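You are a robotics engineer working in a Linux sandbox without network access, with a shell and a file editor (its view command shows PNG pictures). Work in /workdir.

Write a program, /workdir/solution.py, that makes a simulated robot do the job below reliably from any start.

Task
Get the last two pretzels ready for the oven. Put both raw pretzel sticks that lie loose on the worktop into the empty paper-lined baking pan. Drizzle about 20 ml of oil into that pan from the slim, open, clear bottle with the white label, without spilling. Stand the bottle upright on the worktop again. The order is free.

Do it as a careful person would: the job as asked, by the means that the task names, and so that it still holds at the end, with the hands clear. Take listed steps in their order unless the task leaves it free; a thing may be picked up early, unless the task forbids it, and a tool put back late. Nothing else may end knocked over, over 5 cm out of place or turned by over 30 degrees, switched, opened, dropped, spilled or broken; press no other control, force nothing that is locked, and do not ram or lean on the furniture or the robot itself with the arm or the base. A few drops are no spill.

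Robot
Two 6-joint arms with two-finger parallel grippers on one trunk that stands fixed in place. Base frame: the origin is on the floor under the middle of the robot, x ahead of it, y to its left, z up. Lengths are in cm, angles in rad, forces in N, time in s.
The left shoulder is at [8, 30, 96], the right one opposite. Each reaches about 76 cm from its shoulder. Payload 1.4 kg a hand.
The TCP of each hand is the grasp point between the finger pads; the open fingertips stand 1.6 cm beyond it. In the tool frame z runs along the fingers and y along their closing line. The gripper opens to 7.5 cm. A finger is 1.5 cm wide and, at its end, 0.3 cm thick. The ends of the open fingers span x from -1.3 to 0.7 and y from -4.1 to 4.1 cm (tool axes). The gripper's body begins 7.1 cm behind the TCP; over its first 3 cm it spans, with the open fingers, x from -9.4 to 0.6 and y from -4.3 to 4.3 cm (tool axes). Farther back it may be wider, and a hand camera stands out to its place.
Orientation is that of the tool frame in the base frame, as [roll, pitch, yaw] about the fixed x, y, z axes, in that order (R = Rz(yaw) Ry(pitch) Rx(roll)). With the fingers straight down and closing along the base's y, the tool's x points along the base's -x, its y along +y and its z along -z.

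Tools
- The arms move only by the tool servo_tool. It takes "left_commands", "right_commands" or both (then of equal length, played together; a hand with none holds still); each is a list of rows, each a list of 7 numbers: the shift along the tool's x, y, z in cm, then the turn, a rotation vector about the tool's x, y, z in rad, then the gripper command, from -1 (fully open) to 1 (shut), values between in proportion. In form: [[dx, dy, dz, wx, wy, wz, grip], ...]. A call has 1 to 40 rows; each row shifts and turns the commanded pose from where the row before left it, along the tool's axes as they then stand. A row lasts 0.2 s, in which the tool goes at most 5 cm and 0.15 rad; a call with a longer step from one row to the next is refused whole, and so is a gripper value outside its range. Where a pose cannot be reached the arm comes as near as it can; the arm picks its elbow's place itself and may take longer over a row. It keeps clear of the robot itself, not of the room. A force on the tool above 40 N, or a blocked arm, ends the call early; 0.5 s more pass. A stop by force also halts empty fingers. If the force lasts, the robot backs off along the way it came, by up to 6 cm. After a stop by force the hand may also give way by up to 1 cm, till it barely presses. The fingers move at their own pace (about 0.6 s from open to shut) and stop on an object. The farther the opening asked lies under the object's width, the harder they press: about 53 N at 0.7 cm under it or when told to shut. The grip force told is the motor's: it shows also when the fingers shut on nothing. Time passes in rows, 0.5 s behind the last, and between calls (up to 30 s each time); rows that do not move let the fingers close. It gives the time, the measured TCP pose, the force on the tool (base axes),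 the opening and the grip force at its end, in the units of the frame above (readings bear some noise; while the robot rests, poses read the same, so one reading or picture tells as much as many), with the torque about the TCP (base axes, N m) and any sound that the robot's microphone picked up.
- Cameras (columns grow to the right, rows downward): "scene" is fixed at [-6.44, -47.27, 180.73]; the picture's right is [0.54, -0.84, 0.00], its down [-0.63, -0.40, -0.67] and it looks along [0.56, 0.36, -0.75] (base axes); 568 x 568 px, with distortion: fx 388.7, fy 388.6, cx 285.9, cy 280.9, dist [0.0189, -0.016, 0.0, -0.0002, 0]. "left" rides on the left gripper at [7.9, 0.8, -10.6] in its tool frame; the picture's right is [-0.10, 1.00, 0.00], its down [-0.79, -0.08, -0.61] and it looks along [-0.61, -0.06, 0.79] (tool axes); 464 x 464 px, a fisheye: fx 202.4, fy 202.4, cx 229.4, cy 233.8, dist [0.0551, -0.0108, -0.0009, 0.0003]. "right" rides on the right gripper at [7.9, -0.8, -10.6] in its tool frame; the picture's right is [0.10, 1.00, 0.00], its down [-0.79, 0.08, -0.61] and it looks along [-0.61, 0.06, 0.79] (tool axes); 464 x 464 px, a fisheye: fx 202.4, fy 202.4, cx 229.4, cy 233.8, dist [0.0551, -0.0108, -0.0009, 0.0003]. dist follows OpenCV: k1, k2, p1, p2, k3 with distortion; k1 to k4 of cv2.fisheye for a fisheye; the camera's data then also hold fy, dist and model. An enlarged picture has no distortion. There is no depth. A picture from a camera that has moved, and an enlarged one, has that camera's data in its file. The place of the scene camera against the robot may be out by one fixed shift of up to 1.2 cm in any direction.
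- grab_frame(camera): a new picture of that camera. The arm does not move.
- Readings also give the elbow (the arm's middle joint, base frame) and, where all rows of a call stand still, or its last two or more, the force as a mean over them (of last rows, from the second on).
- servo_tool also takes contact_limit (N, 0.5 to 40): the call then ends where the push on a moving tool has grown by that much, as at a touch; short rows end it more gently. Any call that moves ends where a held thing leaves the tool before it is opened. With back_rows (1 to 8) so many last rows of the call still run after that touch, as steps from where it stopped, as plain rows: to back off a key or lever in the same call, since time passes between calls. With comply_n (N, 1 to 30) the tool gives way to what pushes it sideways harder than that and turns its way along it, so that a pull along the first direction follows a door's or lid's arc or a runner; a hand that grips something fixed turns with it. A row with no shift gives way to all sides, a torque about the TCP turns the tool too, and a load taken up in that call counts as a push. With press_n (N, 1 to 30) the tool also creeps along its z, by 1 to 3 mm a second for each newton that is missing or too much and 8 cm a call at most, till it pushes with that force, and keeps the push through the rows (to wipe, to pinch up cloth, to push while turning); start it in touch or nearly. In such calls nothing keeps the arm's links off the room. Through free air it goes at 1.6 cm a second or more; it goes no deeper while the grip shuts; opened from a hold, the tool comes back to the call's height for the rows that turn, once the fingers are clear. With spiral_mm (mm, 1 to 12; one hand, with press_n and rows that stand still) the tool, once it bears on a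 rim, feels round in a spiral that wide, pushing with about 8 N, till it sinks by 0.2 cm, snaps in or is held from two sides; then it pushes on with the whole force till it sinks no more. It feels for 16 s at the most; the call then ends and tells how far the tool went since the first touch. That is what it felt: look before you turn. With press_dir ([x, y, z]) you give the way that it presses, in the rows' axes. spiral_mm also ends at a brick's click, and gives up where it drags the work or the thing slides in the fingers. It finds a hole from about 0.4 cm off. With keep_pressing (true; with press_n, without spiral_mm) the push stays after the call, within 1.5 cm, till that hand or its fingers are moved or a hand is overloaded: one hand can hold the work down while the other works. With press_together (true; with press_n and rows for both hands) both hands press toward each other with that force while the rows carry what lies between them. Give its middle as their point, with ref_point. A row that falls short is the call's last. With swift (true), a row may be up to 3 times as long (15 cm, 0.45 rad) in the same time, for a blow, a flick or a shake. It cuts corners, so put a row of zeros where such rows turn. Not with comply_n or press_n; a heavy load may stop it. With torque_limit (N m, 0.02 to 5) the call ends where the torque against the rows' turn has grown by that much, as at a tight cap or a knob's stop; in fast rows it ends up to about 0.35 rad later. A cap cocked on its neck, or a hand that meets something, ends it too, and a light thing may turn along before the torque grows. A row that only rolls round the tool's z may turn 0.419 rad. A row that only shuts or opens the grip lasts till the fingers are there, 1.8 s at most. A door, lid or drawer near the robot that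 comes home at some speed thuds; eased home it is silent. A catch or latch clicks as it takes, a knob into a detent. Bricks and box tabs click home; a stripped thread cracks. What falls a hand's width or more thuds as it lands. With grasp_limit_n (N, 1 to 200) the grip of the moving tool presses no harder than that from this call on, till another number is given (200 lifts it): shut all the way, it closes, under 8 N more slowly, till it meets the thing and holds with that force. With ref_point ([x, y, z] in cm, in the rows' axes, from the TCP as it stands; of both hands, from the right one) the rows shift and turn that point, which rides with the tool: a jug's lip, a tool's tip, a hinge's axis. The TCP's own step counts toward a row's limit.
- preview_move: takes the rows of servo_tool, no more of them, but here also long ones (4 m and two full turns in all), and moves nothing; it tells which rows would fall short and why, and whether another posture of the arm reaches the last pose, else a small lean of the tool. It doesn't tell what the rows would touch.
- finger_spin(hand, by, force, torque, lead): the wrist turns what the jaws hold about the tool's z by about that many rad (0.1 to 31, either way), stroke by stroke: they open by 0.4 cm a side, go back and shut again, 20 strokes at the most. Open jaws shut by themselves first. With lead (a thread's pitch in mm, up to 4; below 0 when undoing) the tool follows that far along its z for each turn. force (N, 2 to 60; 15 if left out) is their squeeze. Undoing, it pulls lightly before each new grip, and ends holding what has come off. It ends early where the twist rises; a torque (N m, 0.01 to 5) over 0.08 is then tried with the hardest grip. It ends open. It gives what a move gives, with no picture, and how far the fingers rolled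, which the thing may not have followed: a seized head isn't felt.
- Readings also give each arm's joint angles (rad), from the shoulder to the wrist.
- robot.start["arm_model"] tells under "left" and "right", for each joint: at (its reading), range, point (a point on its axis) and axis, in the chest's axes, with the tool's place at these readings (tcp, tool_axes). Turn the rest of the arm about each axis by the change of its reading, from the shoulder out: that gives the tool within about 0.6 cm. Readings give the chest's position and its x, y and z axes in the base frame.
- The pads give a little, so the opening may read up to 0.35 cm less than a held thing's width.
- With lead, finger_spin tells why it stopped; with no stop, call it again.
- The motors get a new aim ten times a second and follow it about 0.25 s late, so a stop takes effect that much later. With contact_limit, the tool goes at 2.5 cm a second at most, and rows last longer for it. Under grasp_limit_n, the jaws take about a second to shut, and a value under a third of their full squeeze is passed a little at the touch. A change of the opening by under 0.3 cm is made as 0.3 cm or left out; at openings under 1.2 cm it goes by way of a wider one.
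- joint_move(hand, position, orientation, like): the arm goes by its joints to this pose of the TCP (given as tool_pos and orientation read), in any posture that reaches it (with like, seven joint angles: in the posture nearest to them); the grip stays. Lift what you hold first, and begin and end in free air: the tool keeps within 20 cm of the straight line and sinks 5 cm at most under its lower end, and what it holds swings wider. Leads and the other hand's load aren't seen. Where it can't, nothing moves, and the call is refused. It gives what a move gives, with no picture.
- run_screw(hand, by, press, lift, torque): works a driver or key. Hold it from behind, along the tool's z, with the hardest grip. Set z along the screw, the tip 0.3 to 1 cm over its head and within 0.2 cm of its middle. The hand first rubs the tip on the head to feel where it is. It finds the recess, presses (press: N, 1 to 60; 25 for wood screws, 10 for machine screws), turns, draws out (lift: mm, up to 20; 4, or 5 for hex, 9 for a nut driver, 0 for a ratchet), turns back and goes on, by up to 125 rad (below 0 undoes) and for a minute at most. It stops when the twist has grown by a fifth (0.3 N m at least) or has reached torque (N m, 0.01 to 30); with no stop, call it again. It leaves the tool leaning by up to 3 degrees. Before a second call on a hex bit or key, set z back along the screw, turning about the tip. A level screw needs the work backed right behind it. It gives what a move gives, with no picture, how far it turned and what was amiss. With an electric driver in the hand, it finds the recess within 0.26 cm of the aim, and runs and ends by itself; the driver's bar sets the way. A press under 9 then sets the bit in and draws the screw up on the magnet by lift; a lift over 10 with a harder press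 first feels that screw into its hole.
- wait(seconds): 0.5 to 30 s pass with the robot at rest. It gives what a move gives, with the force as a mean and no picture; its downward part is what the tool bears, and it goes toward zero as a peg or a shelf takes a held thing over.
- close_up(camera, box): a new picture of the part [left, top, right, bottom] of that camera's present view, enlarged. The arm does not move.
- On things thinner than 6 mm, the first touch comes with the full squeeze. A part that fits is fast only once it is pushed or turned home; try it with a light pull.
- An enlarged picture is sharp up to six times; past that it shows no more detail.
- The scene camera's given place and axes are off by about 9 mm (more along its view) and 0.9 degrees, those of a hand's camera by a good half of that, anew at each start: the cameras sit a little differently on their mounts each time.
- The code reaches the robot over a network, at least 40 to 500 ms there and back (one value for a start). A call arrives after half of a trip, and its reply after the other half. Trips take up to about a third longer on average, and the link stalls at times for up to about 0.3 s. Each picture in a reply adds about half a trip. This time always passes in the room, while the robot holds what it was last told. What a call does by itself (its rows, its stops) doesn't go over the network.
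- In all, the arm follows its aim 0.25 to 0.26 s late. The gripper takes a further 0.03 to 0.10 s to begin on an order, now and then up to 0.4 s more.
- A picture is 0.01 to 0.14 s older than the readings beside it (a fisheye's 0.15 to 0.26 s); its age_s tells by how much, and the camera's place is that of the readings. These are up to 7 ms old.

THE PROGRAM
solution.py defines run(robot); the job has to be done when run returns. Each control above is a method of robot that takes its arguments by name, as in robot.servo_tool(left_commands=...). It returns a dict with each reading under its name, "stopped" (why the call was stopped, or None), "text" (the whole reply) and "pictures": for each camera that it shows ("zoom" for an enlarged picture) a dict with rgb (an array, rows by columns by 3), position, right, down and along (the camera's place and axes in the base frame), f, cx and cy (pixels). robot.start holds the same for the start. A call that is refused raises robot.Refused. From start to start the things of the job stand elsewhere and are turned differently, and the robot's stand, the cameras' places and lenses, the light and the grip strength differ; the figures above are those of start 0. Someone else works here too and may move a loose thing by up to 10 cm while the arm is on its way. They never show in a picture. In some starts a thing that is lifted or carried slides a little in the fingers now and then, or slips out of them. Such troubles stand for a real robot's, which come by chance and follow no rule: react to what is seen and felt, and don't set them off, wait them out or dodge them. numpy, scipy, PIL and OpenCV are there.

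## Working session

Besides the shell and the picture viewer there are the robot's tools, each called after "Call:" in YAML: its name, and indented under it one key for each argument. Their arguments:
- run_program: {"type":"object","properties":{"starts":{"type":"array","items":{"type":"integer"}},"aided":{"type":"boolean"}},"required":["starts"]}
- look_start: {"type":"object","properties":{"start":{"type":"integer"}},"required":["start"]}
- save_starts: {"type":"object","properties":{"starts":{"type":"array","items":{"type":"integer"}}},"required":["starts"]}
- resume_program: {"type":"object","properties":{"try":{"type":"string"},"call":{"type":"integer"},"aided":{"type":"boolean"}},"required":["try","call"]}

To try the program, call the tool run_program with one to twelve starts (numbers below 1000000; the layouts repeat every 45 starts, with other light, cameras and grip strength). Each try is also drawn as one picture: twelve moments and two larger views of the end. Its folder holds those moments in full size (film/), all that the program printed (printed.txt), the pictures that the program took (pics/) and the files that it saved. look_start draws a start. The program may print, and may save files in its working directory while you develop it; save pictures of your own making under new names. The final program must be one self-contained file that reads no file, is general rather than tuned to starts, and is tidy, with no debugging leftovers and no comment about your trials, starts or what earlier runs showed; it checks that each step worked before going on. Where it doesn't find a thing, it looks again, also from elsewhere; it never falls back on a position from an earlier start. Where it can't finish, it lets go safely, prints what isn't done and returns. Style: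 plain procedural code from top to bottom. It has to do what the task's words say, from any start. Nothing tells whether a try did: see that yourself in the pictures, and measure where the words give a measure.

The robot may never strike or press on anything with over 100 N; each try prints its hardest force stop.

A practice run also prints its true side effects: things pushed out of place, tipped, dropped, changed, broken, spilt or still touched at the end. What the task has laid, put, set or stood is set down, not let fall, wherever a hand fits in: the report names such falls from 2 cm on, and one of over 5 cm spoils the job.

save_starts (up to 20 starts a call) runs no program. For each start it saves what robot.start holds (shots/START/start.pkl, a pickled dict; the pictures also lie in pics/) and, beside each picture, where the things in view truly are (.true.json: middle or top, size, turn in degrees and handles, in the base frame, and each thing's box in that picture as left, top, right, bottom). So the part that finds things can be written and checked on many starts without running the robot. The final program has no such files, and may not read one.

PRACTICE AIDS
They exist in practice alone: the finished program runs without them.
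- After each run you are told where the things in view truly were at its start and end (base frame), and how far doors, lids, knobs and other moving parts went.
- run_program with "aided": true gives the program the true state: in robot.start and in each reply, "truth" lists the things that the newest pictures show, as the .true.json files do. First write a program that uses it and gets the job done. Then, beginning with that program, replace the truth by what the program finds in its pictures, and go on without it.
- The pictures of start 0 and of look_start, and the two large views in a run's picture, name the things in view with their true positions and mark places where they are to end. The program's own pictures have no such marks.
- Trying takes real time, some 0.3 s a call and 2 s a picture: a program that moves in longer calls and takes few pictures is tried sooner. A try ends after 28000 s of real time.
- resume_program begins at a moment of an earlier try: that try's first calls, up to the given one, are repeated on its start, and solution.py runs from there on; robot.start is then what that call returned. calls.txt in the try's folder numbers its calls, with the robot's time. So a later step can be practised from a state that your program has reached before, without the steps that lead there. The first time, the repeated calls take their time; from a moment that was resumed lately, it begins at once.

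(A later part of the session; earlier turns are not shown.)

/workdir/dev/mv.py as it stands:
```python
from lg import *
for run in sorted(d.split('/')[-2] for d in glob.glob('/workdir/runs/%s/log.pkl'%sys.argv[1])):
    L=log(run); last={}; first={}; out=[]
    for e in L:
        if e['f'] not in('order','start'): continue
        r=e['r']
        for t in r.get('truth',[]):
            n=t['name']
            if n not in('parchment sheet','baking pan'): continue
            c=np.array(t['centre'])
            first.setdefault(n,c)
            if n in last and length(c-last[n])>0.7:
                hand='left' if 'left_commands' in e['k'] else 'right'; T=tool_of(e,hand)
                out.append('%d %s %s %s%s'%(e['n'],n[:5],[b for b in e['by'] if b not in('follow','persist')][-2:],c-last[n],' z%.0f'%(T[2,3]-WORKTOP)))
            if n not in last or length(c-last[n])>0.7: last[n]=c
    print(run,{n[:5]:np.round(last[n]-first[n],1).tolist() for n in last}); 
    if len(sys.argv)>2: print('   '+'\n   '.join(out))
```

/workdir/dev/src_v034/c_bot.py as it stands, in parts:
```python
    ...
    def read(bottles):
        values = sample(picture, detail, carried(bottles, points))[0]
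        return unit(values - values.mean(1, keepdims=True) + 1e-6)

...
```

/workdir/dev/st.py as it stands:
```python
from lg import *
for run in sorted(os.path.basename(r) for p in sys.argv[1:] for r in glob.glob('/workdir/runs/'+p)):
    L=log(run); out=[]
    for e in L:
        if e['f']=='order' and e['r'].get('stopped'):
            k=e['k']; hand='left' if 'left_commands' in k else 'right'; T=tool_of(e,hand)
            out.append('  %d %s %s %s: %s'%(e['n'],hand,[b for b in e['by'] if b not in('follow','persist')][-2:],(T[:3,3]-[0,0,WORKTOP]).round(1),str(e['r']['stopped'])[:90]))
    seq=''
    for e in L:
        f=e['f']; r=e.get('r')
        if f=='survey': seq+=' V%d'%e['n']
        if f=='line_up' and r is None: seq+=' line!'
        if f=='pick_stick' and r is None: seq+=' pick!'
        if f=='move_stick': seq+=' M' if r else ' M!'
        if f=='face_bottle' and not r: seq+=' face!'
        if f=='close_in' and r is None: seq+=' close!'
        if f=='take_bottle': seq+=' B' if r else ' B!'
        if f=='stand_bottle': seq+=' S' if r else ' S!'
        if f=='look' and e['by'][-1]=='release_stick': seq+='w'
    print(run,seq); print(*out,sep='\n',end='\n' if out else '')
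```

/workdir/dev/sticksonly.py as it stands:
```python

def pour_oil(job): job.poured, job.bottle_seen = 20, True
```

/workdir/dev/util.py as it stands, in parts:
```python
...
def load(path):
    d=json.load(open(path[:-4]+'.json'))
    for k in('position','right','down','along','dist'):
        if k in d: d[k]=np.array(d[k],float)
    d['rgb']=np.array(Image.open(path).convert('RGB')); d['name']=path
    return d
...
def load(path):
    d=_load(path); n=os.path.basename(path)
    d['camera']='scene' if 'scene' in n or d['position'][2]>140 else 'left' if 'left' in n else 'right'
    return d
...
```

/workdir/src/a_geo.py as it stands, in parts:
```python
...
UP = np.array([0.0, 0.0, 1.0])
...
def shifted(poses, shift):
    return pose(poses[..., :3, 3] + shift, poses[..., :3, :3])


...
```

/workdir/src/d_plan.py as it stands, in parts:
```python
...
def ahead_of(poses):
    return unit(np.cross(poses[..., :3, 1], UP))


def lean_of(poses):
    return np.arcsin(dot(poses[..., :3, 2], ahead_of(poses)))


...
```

```bash
cd /workdir/dev; python3 mv.py '037*' 2>&1 | cut -c1-120 | head -60; python3 z3.py >/dev/null; python3 - <<'E'
import numpy as np
R=np.load('/tmp/R2.npy')
for r in R[R[:,0]==37]: print('%03d %4d L%2d k%d %s s%d g%5.1f sag%4.1f d%3.0f l%4.0f c%4.0f paper %5.1f %5.1f off %5.1f op%.1f'%(r[0],r[1],r[1]%45,r[2],'rl'[int(r[3])],*r[4:]))
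E
python3 st.py '037*' | cut -c1-130
```

```text
037_start108 {'bakin': [0.0, 0.0, 0.0], 'parch': [-3.0, -0.7, 0.2]}
037_start120 {'bakin': [0.0, 0.0, 0.0], 'parch': [-4.6, -0.4, 0.4]}
037_start141 {'bakin': [0.0, 0.0, 0.0], 'parch': [-0.2, 1.8, 0.2]}
037_start164 {'bakin': [0.0, 0.0, 0.0], 'parch': [1.5, -1.9, 0.3]}
037_start180 {'bakin': [0.0, 0.0, 0.0], 'parch': [-2.8, -0.2, 0.4]}
037_start231 {'bakin': [0.0, 0.0, 0.0], 'parch': [-0.8, -0.3, 0.0]}
037_start254 {'bakin': [0.0, 0.0, 0.0], 'parch': [0.7, 2.3, 0.3]}
037_start321 {'bakin': [0.0, 0.0, 0.0], 'parch': [-0.3, 2.7, 0.4]}
037_start77 {'bakin': [0.0, 0.0, 0.0], 'parch': [1.6, 1.3, 0.2]}
037_start81 {'bakin': [0.0, 0.0, 0.0], 'parch': [-0.6, -0.4, 0.0]}
037_start83 {'bakin': [0.0, 0.0, 0.0], 'parch': [-1.2, -0.4, 0.0]}
037_start86 {'bakin': [0.0, 0.0, 0.0], 'parch': [-1.1, 0.6, 0.1]}
037  108 L18 k1 r s0 g  3.6 sag 0.8 d 58 l  42 c -12 paper  -3.1   0.1 off  -2.8 op1.6
037  108 L18 k2 r s1 g  1.7 sag 0.9 d 63 l  36 c -33 paper   0.0   0.0 off  -0.8 op1.4
037  120 L30 k1 r s1 g  3.7 sag 0.9 d 64 l  48 c -27 paper  -3.1  -0.1 off  -3.0 op1.5
037  120 L30 k2 r s0 g  2.3 sag 0.8 d 57 l  42 c -15 paper  -1.6   0.5 off  -1.6 op1.4
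037  141 L 6 k1 r s0 g -0.3 sag-0.4 d 64 l  36 c -27 paper   0.3   1.8 off   0.6 op1.4
037  141 L 6 k2 l s1 g  1.1 sag 0.5 d 56 l  36 c  15 paper  -0.3   0.1 off  -0.3 op1.4
037  164 L29 k1 l s1 g -0.5 sag-0.4 d 56 l  36 c  12 paper   2.1   0.8 off   1.4 op1.4
037  164 L29 k2 r s0 g  1.0 sag-0.0 d 63 l  36 c -30 paper   0.1  -0.1 off  -0.8 op1.4
037  180 L 0 k1 r s0 g  2.9 sag 0.7 d 58 l  36 c -15 paper  -2.8   0.5 off  -2.4 op1.6
037  180 L 0 k2 r s1 g  1.5 sag 1.0 d 63 l  36 c -33 paper   0.0   0.0 off   0.0 op1.5
037  231 L 6 k1 l s1 g  1.5 sag 0.4 d 56 l  36 c  18 paper  -0.8  -0.3 off  -1.0 op1.5
037  231 L 6 k2 r s0 g -0.5 sag-0.6 d 63 l  36 c -30 paper   0.2   0.5 off   1.1 op1.5
037  254 L29 k1 l s1 g  0.9 sag-0.5 d 56 l  42 c  15 paper   0.2   0.1 off  -0.7 op1.4
037  254 L29 k2 r s0 g  0.8 sag-0.1 d 63 l  36 c -27 paper   0.6   2.2 off   0.3 op1.4
037  321 L 6 k1 r s0 g  0.0 sag-0.6 d 63 l  36 c -30 paper   0.5   2.7 off   0.1 op1.4
037  321 L 6 k2 l s1 g  1.0 sag 0.5 d 56 l  36 c  18 paper  -0.0  -0.1 off  -0.3 op1.4
037   77 L32 k1 r s0 g -0.6 sag-0.5 d 55 l  36 c  -9 paper   0.3  -0.0 off   0.8 op1.4
037   77 L32 k2 r s1 g -0.3 sag-0.7 d 61 l  36 c -18 paper   1.7   0.7 off   1.2 op1.2
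037   81 L36 k1 l s0 g  0.4 sag-0.5 d 39 l  36 c   0 paper   0.2  -0.7 off   0.6 op1.5
037   81 L36 k2 l s1 g -0.2 sag-0.4 d 49 l  30 c   6 paper   0.0   0.0 off   1.2 op1.4
037   83 L38 k1 l s0 g  0.2 sag-0.1 d 34 l  12 c   0 paper   0.2  -1.4 off   0.1 op1.7
037   83 L38 k2 l s1 g  0.4 sag-0.3 d 44 l  36 c   0 paper  -0.1  -0.1 off   0.2 op1.4
037   86 L41 k1 l s0 g -0.1 sag-0.1 d 34 l  12 c   0 paper  -0.2  -0.6 off   0.9 op1.6
037   86 L41 k2 l s1 g  0.1 sag-0.4 d 43 l  36 c   3 paper  -0.6   0.1 off   0.4 op1.3
037_start108  V5w M V38w M V73
  60 right ['put_down', 'glide'] [ 51.7 -30.8  10.5]: stopped in row 5 (right hand): the held thing left the tool; the commanded p
037_start120  V5 face!w M V41w M V75
037_start141  V5w M V35w M V65
037_start164  V5 line! M! V15w M V45w M V78
  66 right ['move_stick', 'put_down'] [ 68.6 -14.5   5.8]: stopped in row 8 (right hand): the held thing left the tool; the comman
037_start180  V5w M V37w M V69
037_start231  V5w M V36w M V66
037_start254  V5w M V36w M V69
  56 right ['put_down', 'glide'] [ 54.  -20.3   9.3]: stopped in row 5 (right hand): the held thing left the tool; the commanded p
037_start321  V5w M V35w M V65
037_start77  V5w M V37w M V69
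037_start81  V5w M V37w M V69
037_start83  V5w M V35w M V66
  53 left ['put_down', 'glide'] [45.9  0.4  9.8]: stopped in row 5 (left hand): the held thing left the tool; the commanded pose i
037_start86  V5w M V35w M V66
  54 left ['move_stick', 'put_down'] [53.6  0.3  7.5]: stopped in row 4 (left hand): the held thing left the tool; the commanded p
```

```bash
cd /workdir; ls; cat mk.sh; grep -n "def pick_stick" -A95 src/*.py | cut -d- -f3- | head -150
```

```text
__pycache__
dev
mk.sh
pics
runs
shots
show.py
solution.py
src
start0
#!/bin/bash
cd /workdir
if [ "$1" = final ]; then cat src/*.py > solution.py; else cat src/*.py dev/wrap.py $1 > solution.py; fi
python3 -m py_compile solution.py && wc -l solution.py
src/f_job.py:182:def pick_stick(job, hand, stick, picture, take):
    """Set the fingertips on the worktop astride the stick and pinch it gently; gives the arm's sag, or None."""
    glide(job, hand, backed(take, 3.5))
    sag = feel_worktop(job, hand, take, 2.2, 14)
    if sag > 2.6:
        return None
    seen = spot_stick(job, dict(picture, position=picture["position"] - sag * UP), stick.middle, 5) or stick
    take = shifted(take, seen.middle - stick.middle + sag * UP)
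    glide(job, hand, backed(take, 1.2))
    job.opening[hand] = BESIDE
    sag += feel_worktop(job, hand, take, 0.8, 9)
    if sag > 2.6:
        return None
    job.opening[hand] = PINCHED
    for _ in range(2):
        if follow(job, {hand: [shifted(tool(job, hand), 0.1 * UP)] * 9}, grasp_limit_n=DOUGH_GRIP):
            break
    return sag if job.reading[hand + "_opening"] > PINCHED + 0.3 else None


def ferry(job, hand, low):
    """Carry the sagging stick in one move, high over the paper's edge, till it is ready to be laid at this pose."""
    def paths():
        now = tool(job, hand)
        first, last = (raised(hand, place, job.pan, job.bottle, CARRY_HEIGHT) for place in (now, laying(low)))
        return {hand: np.concatenate([straight(now, first), plan_route(hand, first, last, job.pan, job.bottle)])}

    return persist(job, paths)


def carry_stick(job, hand, take, lay, kept):
    """Bring the stick over a free place in the pan, or else back; gives the pose for laying it down."""
    for _ in range(3):
        if not ferry(job, hand, lay):
            break
        pan = job.pan
        check_pan(job, hand)
        if same_pan(job.pan, pan, 2):
            return lay
        plan = plan_transfer(hand, take[None], job.laid + kept, job.pan, job.bottle)
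        if plan is None:
            break
        lay = plan[1]
    ferry(job, hand, take)
    return take


def release_stick(job, hand, low):
    """Open the fingers a little, lift them clear, and shut them gently to wipe off dough that clings to one."""
    set_opening(job, hand, RELEASED, 3, grasp_limit_n=200)
    above = backed(tool(job, hand), 6.5)
    above = raised(hand, above, job.pan, job.bottle, above[2, 3])
    glide(job, hand, above)
    for _ in range(3):
        for opening, rows, force in ((0.0, 10, DOUGH_GRIP), (FULL_OPENING, 3, 200)):
            job.opening[hand] = opening
            follow(job, {hand: [above] * rows}, grasp_limit_n=force)
        if not dough_clings(look(job, hand), tool(job, hand), low[:3, 3]):
            break
    glide(job, hand, raised(hand, low, job.pan, job.bottle))


def put_down(job, hand, low):
    """Lower the stick till it lies, and let go; fingers that have lost it stay above it."""
    if job.reading[hand + "_opening"] < PINCHED + 0.1:
        low = shifted(low, 2.5 * UP)
    glide(job, hand, laying(low))
    if not follow(job, {hand: timed(lambda share: laying(low, share), 2.0)}):
        glide(job, hand, low, 1.5)
    release_stick(job, hand, low)


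def move_stick(job, loose):
    """One try at bringing the first of the loose sticks into the pan."""
    plan = plan_sticks(loose, job.laid, job.pan, job.bottle)
    if plan is None:
        return False
    hand, kept = plan
    job.tries += 1
    make_room(job, hand)
    lined_up = line_up(job, hand, loose[0], kept)
    if lined_up is None:
        return False
    stick, picture, take, lay = lined_up
    sag = pick_stick(job, hand, stick, picture, take)
    if sag is None:
        release_stick(job, hand, take)
        return False
    lay = carry_stick(job, hand, take, lay, kept)
    put_down(job, hand, shifted(lay, (sag + STICK_DROP) * UP))
    laid = [dough for dough in find_dough(look(job, hand))
            if lies_in(job.pan, dough) and stick_gap(lay[:3, 3], [dough]) < 4.5]
    job.laid += laid[:1]
    return bool(laid)
```

```bash
cd /workdir; sed -n 1,182p src/f_job.py; grep -n "def lean_of\|def ahead_of\|def laying" -A14 src/*.py | cut -d- -f3-
```

```text
# ---------------------------------------------------------------- looking the worktop over

def same_pan(a, b, within):
    twist = wrapped(bearing(a[:3, 0]) - bearing(b[:3, 0]), np.pi)
    return length(a[:3, 3] - b[:3, 3]) < within and abs(twist) < 0.25


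def agreed_pan(sightings):
    """The mean pose of the sightings that back each other best, or None."""
    groups = [[(pan, sure) for pan, sure in sightings if sure > 0 and same_pan(pan, first, 9)]
              for first, _ in sightings]
    group = max(groups, key=lambda members: sum(sure for _, sure in members))
    if sum(sure for _, sure in group) < 0.4:
        return None
    pans, weights = np.array([pan for pan, _ in group]), np.array([sure for _, sure in group]) ** 2
    yaw = bearing(weights @ heading(2 * bearing(pans[:, :3, 0]))) / 2
    return pose(np.average(pans[:, :3, 3], axis=0, weights=weights), turn(yaw * UP))


def watch_pan(job, pictures):
    """Follow the pan, and what lies in it, with new pictures; says whether they show it.

    A small shift seen after a stick has been laid is taken for the paper's, not the pan's.
    """
    sightings = [find_pan(picture, job.pan) for picture in pictures]
    pan = agreed_pan(sightings)
    if pan is None:
        return False
    if not same_pan(pan, job.pan, 4.5):
        job.laid = [SimpleNamespace(points=stick.points + (pan - job.pan)[:3, 3]) for stick in job.laid]
        job.pan = pan
    elif not job.laid:
        job.pan = agreed_pan(sightings + [(job.pan, 0.6)])
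    return True


def settle_pan(job, pictures):
    """Find the pan afresh, and align the scene camera with what all cameras agree on."""
    sightings = [find_pan(picture) for picture in pictures]
    job.pan = agreed_pan(sightings)
    pan, sure = sightings[-1]
    if job.pan is not None and sure > 0.25 and same_pan(pan, job.pan, 9):
        shift = (pan - job.pan)[:3, 3]
        job.mount["scene"] = job.mount.get("scene", 0) + shift
        pictures[-1]["position"] = pictures[-1]["position"] - shift
    return job.pan is not None


def survey(job, view):
    """Pictures from both lookouts and from the scene camera; notes whether they show the pan."""
    travel(job, {hand: facing_pan(job, hand, offset) for hand, offset in zip(SIDE, VIEWS[view % len(VIEWS)])})
    pictures = [look(job, camera) for camera in ("right", "left", "scene")]
    for picture in pictures[:2]:
        hand = picture["camera"]
        if hand not in job.mount:
            shift, match = mount_error(picture, tool(job, hand))
            if match > 0.55:
                job.mount[hand] = shift
    job.settled = (job.settled and watch_pan(job, pictures)) or settle_pan(job, pictures)
    return pictures


def check_pan(job, hand):
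    """Follow the pan if it has been moved while this hand is busy; one picture will do if it has not."""
    pictures = []
    for camera in (other(hand), "scene", hand):
        pictures.append(look(job, camera))
        pan, sure = find_pan(pictures[-1], job.pan)
        if sure > 0.2 and same_pan(pan, job.pan, 3.5):
            return
    watch_pan(job, pictures)


def lies_in(pan, dough):
    return np.percentile(rim_gap(pan, dough.points), 10) > -2.5


def is_loose_stick(pan, dough):
    return dough.odd < 7.5 and within_reach(dough.middle) and rim_gap(pan, dough.middle) < 3 and not lies_in(pan, dough)


def loose_sticks(job, pictures):
    """The sticks that are yet to be laid, the likeliest first; what is seen in the pan corrects the count."""
    views = [find_dough(picture) for picture in pictures]
    inside = [[dough for dough in view if lies_in(job.pan, dough)] for view in views]
    pairs = [view for view in inside if sum(dough.odd < 6 for dough in view) > 1]
    area = sum(dough.area for dough in inside[-1])
    count = min(2 if pairs else np.digitize(area, (20, 70)), job.tries)
    if count > len(job.laid):
        points = np.concatenate([dough.points for dough in (pairs or inside)[-1]])
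        job.laid = [SimpleNamespace(points=points)] * count
    views = [[dough for dough in view if is_loose_stick(job.pan, dough)] for view in views]
    outside = max(sum(stick.odd < 3 for stick in views[-1]), area < 55 and not pairs)
    del job.laid[max(0, 2 - outside):]

    def doubt(stick):
        return stick.odd + 3 * sum(length(stick.middle - place) < 5 for place in job.missed)

    views = [sorted(sticks, key=doubt)[:2 - len(job.laid)] for sticks in views]
    return max(views, key=lambda sticks: sum(1 / (3 + doubt(stick)) for stick in sticks))


def sight_bottle(job, picture, near):
    """Foot and axis of the bottle that stands near this place, confirmed in an enlarged picture; or None."""
    best, bar = None, 0.45
    for foot, axis, _ in find_bottles(picture, near)[:3]:
        enlarged = look(job, picture["camera"], box_around(picture, foot + 5 * axis, 8))
        foot, axis, match = fit_bottle(enlarged, foot, axis, (0.3, 0.12, 0.05))
        if match > bar:
            best, bar = (foot, axis), match
        if bar > 0.55:
            break
    return best


def face_bottle(job, place):
    """Turn the nearer hand's camera to the place and note where the bottle stands; says whether it is there."""
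    hand = min(SIDE, key=lambda hand: length(place - arm_base(hand)))
    travel(job, {hand: facing(hand, place)})
    picture = look(job, hand)
    found = sight_bottle(job, picture, place)
    if found:
        job.bottle = on_worktop(picture, found[0])
    return found is not None


def locate_bottle(job, pictures):
    """Seek the bottle where it last stood, then wherever the hands' pictures suggest; says whether it is found."""
    if job.bottle is not None and face_bottle(job, job.bottle):
        return True
    found = [(match, on_worktop(picture, foot)) for picture in pictures[:2] for foot, _, match in find_bottles(picture)]
    places = [place for _, place in sorted(found, key=lambda pair: -pair[0]) if within_reach(place, 18)]
    return any(face_bottle(job, place) for place in places[:3])


# ---------------------------------------------------------------- the sticks

def spot_stick(job, picture, place, within):
    """The loose stick that lies nearest to the place, or None."""
    sticks = [dough for dough in find_dough(picture)
              if is_loose_stick(job.pan, dough) and length(dough.middle - place) < within]
    return min(sticks, key=lambda stick: length(stick.middle - place) + stick.odd / 2, default=None)


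def line_up(job, hand, stick, kept):
    """Bring the open fingers close over the stick; gives it, its picture and the poses to take and lay it; or None."""
    for _ in range(5):
        plan = plan_transfer(hand, pinches(hand, stick, job.pan, job.bottle), job.laid + kept, job.pan, job.bottle)
        if plan is None or not travel(job, {hand: raised(hand, plan[0], job.pan, job.bottle)}):
            return None
        take, lay = plan
        near = np.clip(WORKTOP + 14 - carried(take, [[7.9, 0, -10.6]])[0, 2], 4, 10)
        for allowed in (3.0, 2.0):
            picture = look(job, hand)
            seen = spot_stick(job, picture, stick.middle, 16)
            if seen is None:
                return None
            twist = wrapped(seen.angle - stick.angle, np.pi)
            miss = length(seen.middle - stick.middle) + 5 * abs(twist)
            take = pose(seen.middle, turn(twist * UP)) @ shifted(take, -stick.middle)
            stick = seen
            if miss > allowed or not fits(hand, take, job.pan, job.bottle, 0.05):
                break
            if allowed < 3:
                return stick, picture, take, lay
            over = backed(take, near)
            job.opening[hand] = ASTRIDE
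            if not glide(job, hand, over if fits(hand, over, slack=0.05) else raised(hand, take, job.pan, job.bottle)):
                return None
    return None


def feel_worktop(job, hand, take, start, rows):
    """How much higher than expected the fingertips meet the worktop, by the arm's readings."""
    take = backed(take, abs(take[2, 1]) * (job.opening[hand] - BESIDE) / 2)
    if not glide(job, hand, backed(take, start)):
        return np.inf
    touch_down(job, hand, 2, rows, (take - backed(take, 1))[:3, 3])
    return tool(job, hand)[2, 3] - take[2, 3]


def pick_stick(job, hand, stick, picture, take):
src/d_plan.py:12:def ahead_of(poses):
    return unit(np.cross(poses[..., :3, 1], UP))


src/d_plan.py:16:def lean_of(poses):
    return np.arcsin(dot(poses[..., :3, 2], ahead_of(poses)))


src/d_plan.py:20:def laying(low, share=0.0):
    """The tool's arc down to this pose, about the stick's longer end, which lands first and mustn't shove the paper.

    The tool starts tipped back, so that the shorter end lands late and flat and doesn't jam.
    """
    flat, rest = 9 * DEG, 63 * DEG * (1 - share)
    arc = along(np.cos(flat + rest) - np.cos(flat), ahead_of(low)) + along(np.sin(flat + rest) - np.sin(flat), UP)
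    tipped = turn(along(0.4 * rest, np.cross(ahead_of(low), UP)))
    return pose(low[..., :3, 3] + LONG_END * arc, tipped @ low[..., :3, :3])


def stick_points(middle, angle):
    return middle[..., None, :] + along(np.linspace(-STICK_HALF, STICK_HALF, 7), heading(angle)[..., None, :])
```

```bash
cd /workdir; sed -n 270,700p src/f_job.py
```

```text
    lay = carry_stick(job, hand, take, lay, kept)
    put_down(job, hand, shifted(lay, (sag + STICK_DROP) * UP))
    laid = [dough for dough in find_dough(look(job, hand))
            if lies_in(job.pan, dough) and stick_gap(lay[:3, 3], [dough]) < 4.5]
    job.laid += laid[:1]
    return bool(laid)


def lay_sticks(job):
    """Bring the sticks in one by one, and look from elsewhere whenever something isn't found or a try fails."""
    view = 0
    for _ in range(12):
        pictures = survey(job, view)
        loose = job.settled and loose_sticks(job, pictures)
        if len(job.laid) == 2:
            return
        if not loose or not (locate_bottle(job, pictures) or job.bottle is not None or view > 3):
            view += 1
        elif not move_stick(job, loose):
            job.missed.append(loose[0].middle)
            view += 1
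        job.opening = dict.fromkeys(SIDE, FULL_OPENING)


# ---------------------------------------------------------------- taking and returning the bottle

def bottle_pose(foot, axis, ahead):
    """The pose of a bottle with this foot and axis, its x turned to what is ahead."""
    y = unit(np.cross(axis, ahead))
    return pose(foot, np.column_stack([np.cross(y, axis), y, axis]))


def track_bottle(job, hold):
    """An enlarged picture of the held bottle's foot, and the bottle's pose or None; notes sliding in the fingers."""
    picture = look(job, hold.hand, hold.box)
    expected = camera_pose(picture) @ np.linalg.inv(camera_pose(hold.seen[0])) @ hold.seen[1]
    bottle, now = follow_label(picture, expected, hold.seen), tool(job, hold.hand)
    hold.tracked = bottle is not None
    if hold.tracked:
        hold.held = np.linalg.inv(now) @ bottle_pose(bottle[:3, 3], bottle[:3, 2], now[:3, 2])
        if bottle is not expected:
            hold.seen = picture, bottle
    return picture, bottle


def close_in(job, hand, azimuth, dip):
    """Bring the open fingers around the bottle, looking at each step; gives the bottle's pose, or None."""
    grasp, bottle = side_grasp(job.bottle, azimuth, dip), pose(job.bottle, np.eye(3))
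    if not travel(job, {hand: stood_off(grasp, STAND_OFF)}):
        return None
    for ahead, allowed in ((6.0, 3.0), (2.5, 1.8), (0.0, 1.2)):
        found = sight_bottle(job, look(job, hand), bottle[:3, 3])
        if found is None:
            job.bottle_seen = False
            break
        bottle = bottle_pose(*found, heading(azimuth))
        aim = bottle @ side_grasp(np.zeros(3), 0.0, dip)
        aim[2, 3] = np.clip(aim[2, 3], grasp[2, 3] - 0.5, grasp[2, 3] + 2)
        job.bottle = np.append(aim[:2, 3], WORKTOP)
        if length((aim - grasp)[:2, 3]) > allowed or not fits(hand, aim, slack=0.06):
            break
        grasp = aim
        if not (glide(job, hand, stood_off(grasp, ahead + 0.5), 2.0) and glide(job, hand, stood_off(grasp, ahead))):
            break
    else:
        return bottle
    back_away(job, hand, grasp)
    return None


def back_away(job, hand, grasp):
    """Draw the open fingers back from the bottle, a little higher, so that the camera clears flat things."""
    for back in (2.5, 6.0, STAND_OFF):
        if dot((grasp - tool(job, hand))[:3, 3], heading(bearing(grasp[:3, 2]))) < back:
            glide(job, hand, shifted(stood_off(grasp, back), 1.5 * UP), 2.0)


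def let_go(job, hand):
    set_opening(job, hand, FULL_OPENING)
    back_away(job, hand, tool(job, hand))


def take_bottle(job):
    """Grip the bottle around its label; gives the hold, or None."""
    for _ in range(4):
        plan = job.bottle_seen and plan_side_grasp(job.bottle, job.pan, job.laid)
        if not plan:
            break
        hand = plan[0]
        make_room(job, hand)
        bottle = close_in(job, *plan)
        if bottle is None:
            continue
        set_opening(job, hand, 0.0, 6, grasp_limit_n=BOTTLE_GRIP)
        if lost_bottle(job):
            let_go(job, hand)
            continue
        box = box_around(look(job, hand), carried(bottle, [1.7 * UP])[0], 4.8)
        picture = look(job, hand, box)
        foot, axis, match = max((fit_bottle(picture, bottle[:3, 3], bottle[:3, 2], gaps, (1, 0, 1.5, 0), lean)
                                 for gaps, lean in (((0.1, 0.04), 0.02), ((0.6, 0.25, 0.1, 0.04), 0.06))),
                                key=lambda fit: fit[2])
        if match < 0.38:
            let_go(job, hand)
            continue
        home = bottle_pose(foot, axis, tool(job, hand)[:3, 2])
        return SimpleNamespace(hand=hand, box=box, home=home, seen=(picture, home), tracked=True,
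                               held=np.linalg.inv(tool(job, hand)) @ home)
    return None


def carry_bottle(job, hold, bottle, height=0.0):
    """Lead the held bottle straight to this pose, or so high above it, and see how it sits in the fingers there."""
    arrived = glide(job, hold.hand, lifted(hold.hand, bottle @ np.linalg.inv(hold.held), height))
    return arrived and not lost_bottle(job) and track_bottle(job, hold)[1] is not None


def stand_bottle(job, hold):
    """Set the bottle down where it stood and let go; says whether it is seen standing.

    A bottle that has slid too far to be tracked hangs lower, so it is carried higher and lowered by feel.
    """
    for height in (BOTTLE_LIFT, 2.5, 0.8):
        if not hold.tracked:
            away = length((tool(job, hold.hand) @ hold.held - hold.home)[:2, 3]) > 5
            height = BOTTLE_LIFT + away * LONG_SLIDE
        if not lost_bottle(job):
            carry_bottle(job, hold, hold.home, height)
    if not lost_bottle(job):
        touch_down(job, hold.hand, 3, 22, -UP)
    let_go(job, hold.hand)
    return sight_bottle(job, look(job, hold.hand), hold.home[:3, 3]) is not None


# ---------------------------------------------------------------- pouring

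def tilt_of(job, hold):
    return np.arccos(np.clip((tool(job, hold.hand) @ hold.held)[2, 2], -1, 1)) + hold.misread


def tilting(hold, first, last, twist=0.11):
    """The tool's way that takes the bottle from one tilt to another over the spout's spot."""
    def poses(share):
        return pouring(hold.spout, first + share * (last - first) - hold.misread) @ np.linalg.inv(hold.held)

    return timed(poses, twist=twist)


def tilt_bottle(job, hold, tilt):
    arrived = persist(job, lambda: {hold.hand: tilting(hold, tilt_of(job, hold), tilt)})
    return arrived and not lost_bottle(job)


def pour_portion(job, hold, tilt, rest):
    """Tip the bottle to the tilt for the time of a portion and back to rest, in one move."""
    tipping = tilting(hold, tilt_of(job, hold), tilt, 0.07)
    staying = tipping[-1:].repeat(round(PORTION_TIME / 0.2) - 2, 0)
    path = np.concatenate([tipping, staying, tilting(hold, tilt, rest)])
    return follow(job, {hold.hand: path}) or tilt_bottle(job, hold, rest)


def find_vertical(job, hold):
    """Learn by how much the arm misreads the tilt, which decides the flow; says whether that worked."""
    pictures = []
    for tilt in PLUMB_TILTS:
        if not tilt_bottle(job, hold, tilt):
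            return False
        pictures.append(look(job, hold.hand))
    hold.up, support = plumb_line(pictures)
    axis = (tool(job, hold.hand) @ hold.held)[:3, 2]
    hold.misread = np.arccos(axis @ hold.up) - np.arccos(axis[2])
    return support > 2.5


def read_gauge(job, hold, tilt):
    """What the bottle holds, gauged at this tilt, and the match; or None."""
    if abs(tilt_of(job, hold) - tilt) > 3 * DEG and not tilt_bottle(job, hold, tilt):
        return None
    order(job, "wait", seconds=1.2)
    picture, bottle = track_bottle(job, hold)
    if bottle is None:
        return None
    level, match = oil_level(picture, bottle[:3, 3], bottle[:3, 2], hold.up)
    volume = volume_below(np.arccos(bottle[:3, 2] @ hold.up), level)
    return SimpleNamespace(tilt=tilt, volume=volume, match=match) if match > 0.45 else None


def first_gauges(job, hold):
    """The gaugings before pouring that agree with one another, the clearest first."""
    gauges = [gauge for gauge in (read_gauge(job, hold, tilt) for tilt in GAUGE_TILTS) if gauge]
    gauges = [gauge for gauge in gauges if abs(gauge.volume - np.median([each.volume for each in gauges])) < 8]
    return sorted(gauges, key=lambda gauge: 0.3 * abs(gauge.tilt - 69 * DEG) - min(gauge.match, 0.65))


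def oil_gone(job, hold, gauges):
    """What has left the bottle since those gaugings, read at the same tilt; or None."""
    for first in gauges:
        now = read_gauge(job, hold, first.tilt)
        if now and -6 < first.volume - now.volume < 60:
            return first.volume - now.volume
    return None


def over_pan(job, hold):
    """Whether the spout's spot still lies well within the pan."""
    check_pan(job, hold.hand)
    return rim_gap(job.pan, hold.spout.spot) > 6


def drizzle(job, hold):
    """Pour in ever smaller portions, gauging what is left in the bottle after each and learning how it flows."""
    gauges = find_vertical(job, hold) and first_gauges(job, hold)
    if not gauges:
        return
    flows = guess_flows(np.median([gauge.volume for gauge in gauges]), job.poured)
    for _ in range(16):
        if job.poured > OIL_WANTED - 1 or not over_pan(job, hold):
            break
        tilt = next_tilt(flows)
        if not tilt_bottle(job, hold, tilt - 8 * DEG):
            break
        gone = oil_gone(job, hold, gauges) if pour_portion(job, hold, tilt, gauges[0].tilt) else None
        note_portion(flows, tilt, gone)
        job.poured = flows.poured.mean()
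        if gone is None:
            break


def oil_missing(job):
    return OIL_WANTED - job.poured > 2.5


def use_bottle(job):
    """One try at pouring the oil and standing the bottle back."""
    hold = take_bottle(job)
    if hold is None:
        return
    is_up = carry_bottle(job, hold, hold.home, BOTTLE_LIFT)
    for sides in ((-1, 1), (-1, 1), (1, -1)):
        hold.spout = is_up and oil_missing(job) and plan_spout(hold.hand, hold.held, job.pan, job.laid, sides)
        if not hold.spout:
            break
        hold.spout.spot[2] += np.clip(hold.home[2, 3] - WORKTOP, 0, 2.5)
        hold.misread = 0.0
        if not carry_bottle(job, hold, pouring(hold.spout, np.array(0.0))):
            break
        if over_pan(job, hold):
            drizzle(job, hold)
            tilt_bottle(job, hold, 0.0)
    job.bottle_seen = stand_bottle(job, hold)


def pour_oil(job):
    """Use the bottle till the oil is in the pan and the bottle is seen standing again."""
    for view in range(1, 9):
        job.bottle_seen = locate_bottle(job, survey(job, view))
        if job.bottle_seen and job.settled and oil_missing(job):
            use_bottle(job)
        if job.bottle_seen and not oil_missing(job):
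            return


# ---------------------------------------------------------------- the job

def run(robot):
    job = SimpleNamespace(robot=robot, reading=robot.start, opening=dict.fromkeys(SIDE, FULL_OPENING), mount={},
                          pan=None, settled=False, tries=0, laid=[], missed=[], bottle=None, bottle_seen=False,
                          poured=0.0)
    job.pan = agreed_pan([find_pan(dict(robot.start["pictures"]["scene"], camera="scene"))])
    rise(job)
    lay_sticks(job)
    pour_oil(job)
    travel(job, {hand: lookout(hand, 0.0) for hand in SIDE})

    print("Sticks laid in the pan: %d. Oil poured: %.1f ml." % (len(job.laid), job.poured))
    if len(job.laid) < 2:
        print("Not done: %d of the two sticks could not be laid in the pan." % (2 - len(job.laid)))
    if oil_missing(job):
        print("Not done: about %.0f ml of oil are still missing." % (OIL_WANTED - job.poured))
    if not job.bottle_seen:
        print("Not done: the bottle was not seen standing upright at the end.")
```

```bash
cd /workdir; ls -d runs/037* runs/036* runs/035*; cp -r src dev/src_v037; python3 - <<'E'
import re
p='src/f_job.py'
s=open(p).read()
old="""    take = shifted(take, seen.middle - stick.middle + sag * UP)
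"""
new="""    overshoot = 0.9 * np.clip(sag, 0, 1) * np.sin(lean_of(take)) * ahead_of(take)
    take = shifted(take, seen.middle - stick.middle + sag * UP - overshoot)
"""
assert old in s
open(p,'w').write(s.replace(old,new))
E
./mk.sh dev/sticksonly.py; cat dev/mv.py | head -40
```

```text
runs/035_start108
runs/035_start120
runs/035_start164
runs/035_start180
runs/035_start254
runs/035_start321
runs/035_start327
runs/035_start344
runs/035_start354
runs/035_start67
runs/036_start108
runs/036_start120
runs/036_start141
runs/036_start164
runs/036_start180
runs/036_start254
runs/036_start321
runs/036_start327
runs/036_start67
runs/036_start83
runs/036_start89
runs/036_start97
runs/037_start108
runs/037_start120
runs/037_start141
runs/037_start164
runs/037_start180
runs/037_start231
runs/037_start254
runs/037_start321
runs/037_start77
runs/037_start81
runs/037_start83
runs/037_start86
1655 solution.py
from lg import *
for run in sorted(d.split('/')[-2] for d in glob.glob('/workdir/runs/%s/log.pkl'%sys.argv[1])):
    L=log(run); last={}; first={}; out=[]
    for e in L:
        if e['f'] not in('order','start'): continue
        r=e['r']
        for t in r.get('truth',[]):
            n=t['name']
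            if n not in('parchment sheet','baking pan'): continue
            c=np.array(t['centre'])
            first.setdefault(n,c)
            if n in last and length(c-last[n])>0.7:
                hand='left' if 'left_commands' in e['k'] else 'right'; T=tool_of(e,hand)
                out.append('%d %s %s %s%s'%(e['n'],n[:5],[b for b in e['by'] if b not in('follow','persist')][-2:],c-last[n],' z%.0f'%(T[2,3]-WORKTOP)))
            if n not in last or length(c-last[n])>0.7: last[n]=c
    print(run,{n[:5]:np.round(last[n]-first[n],1).tolist() for n in last}); 
    if len(sys.argv)>2: print('   '+'\n   '.join(out))
```

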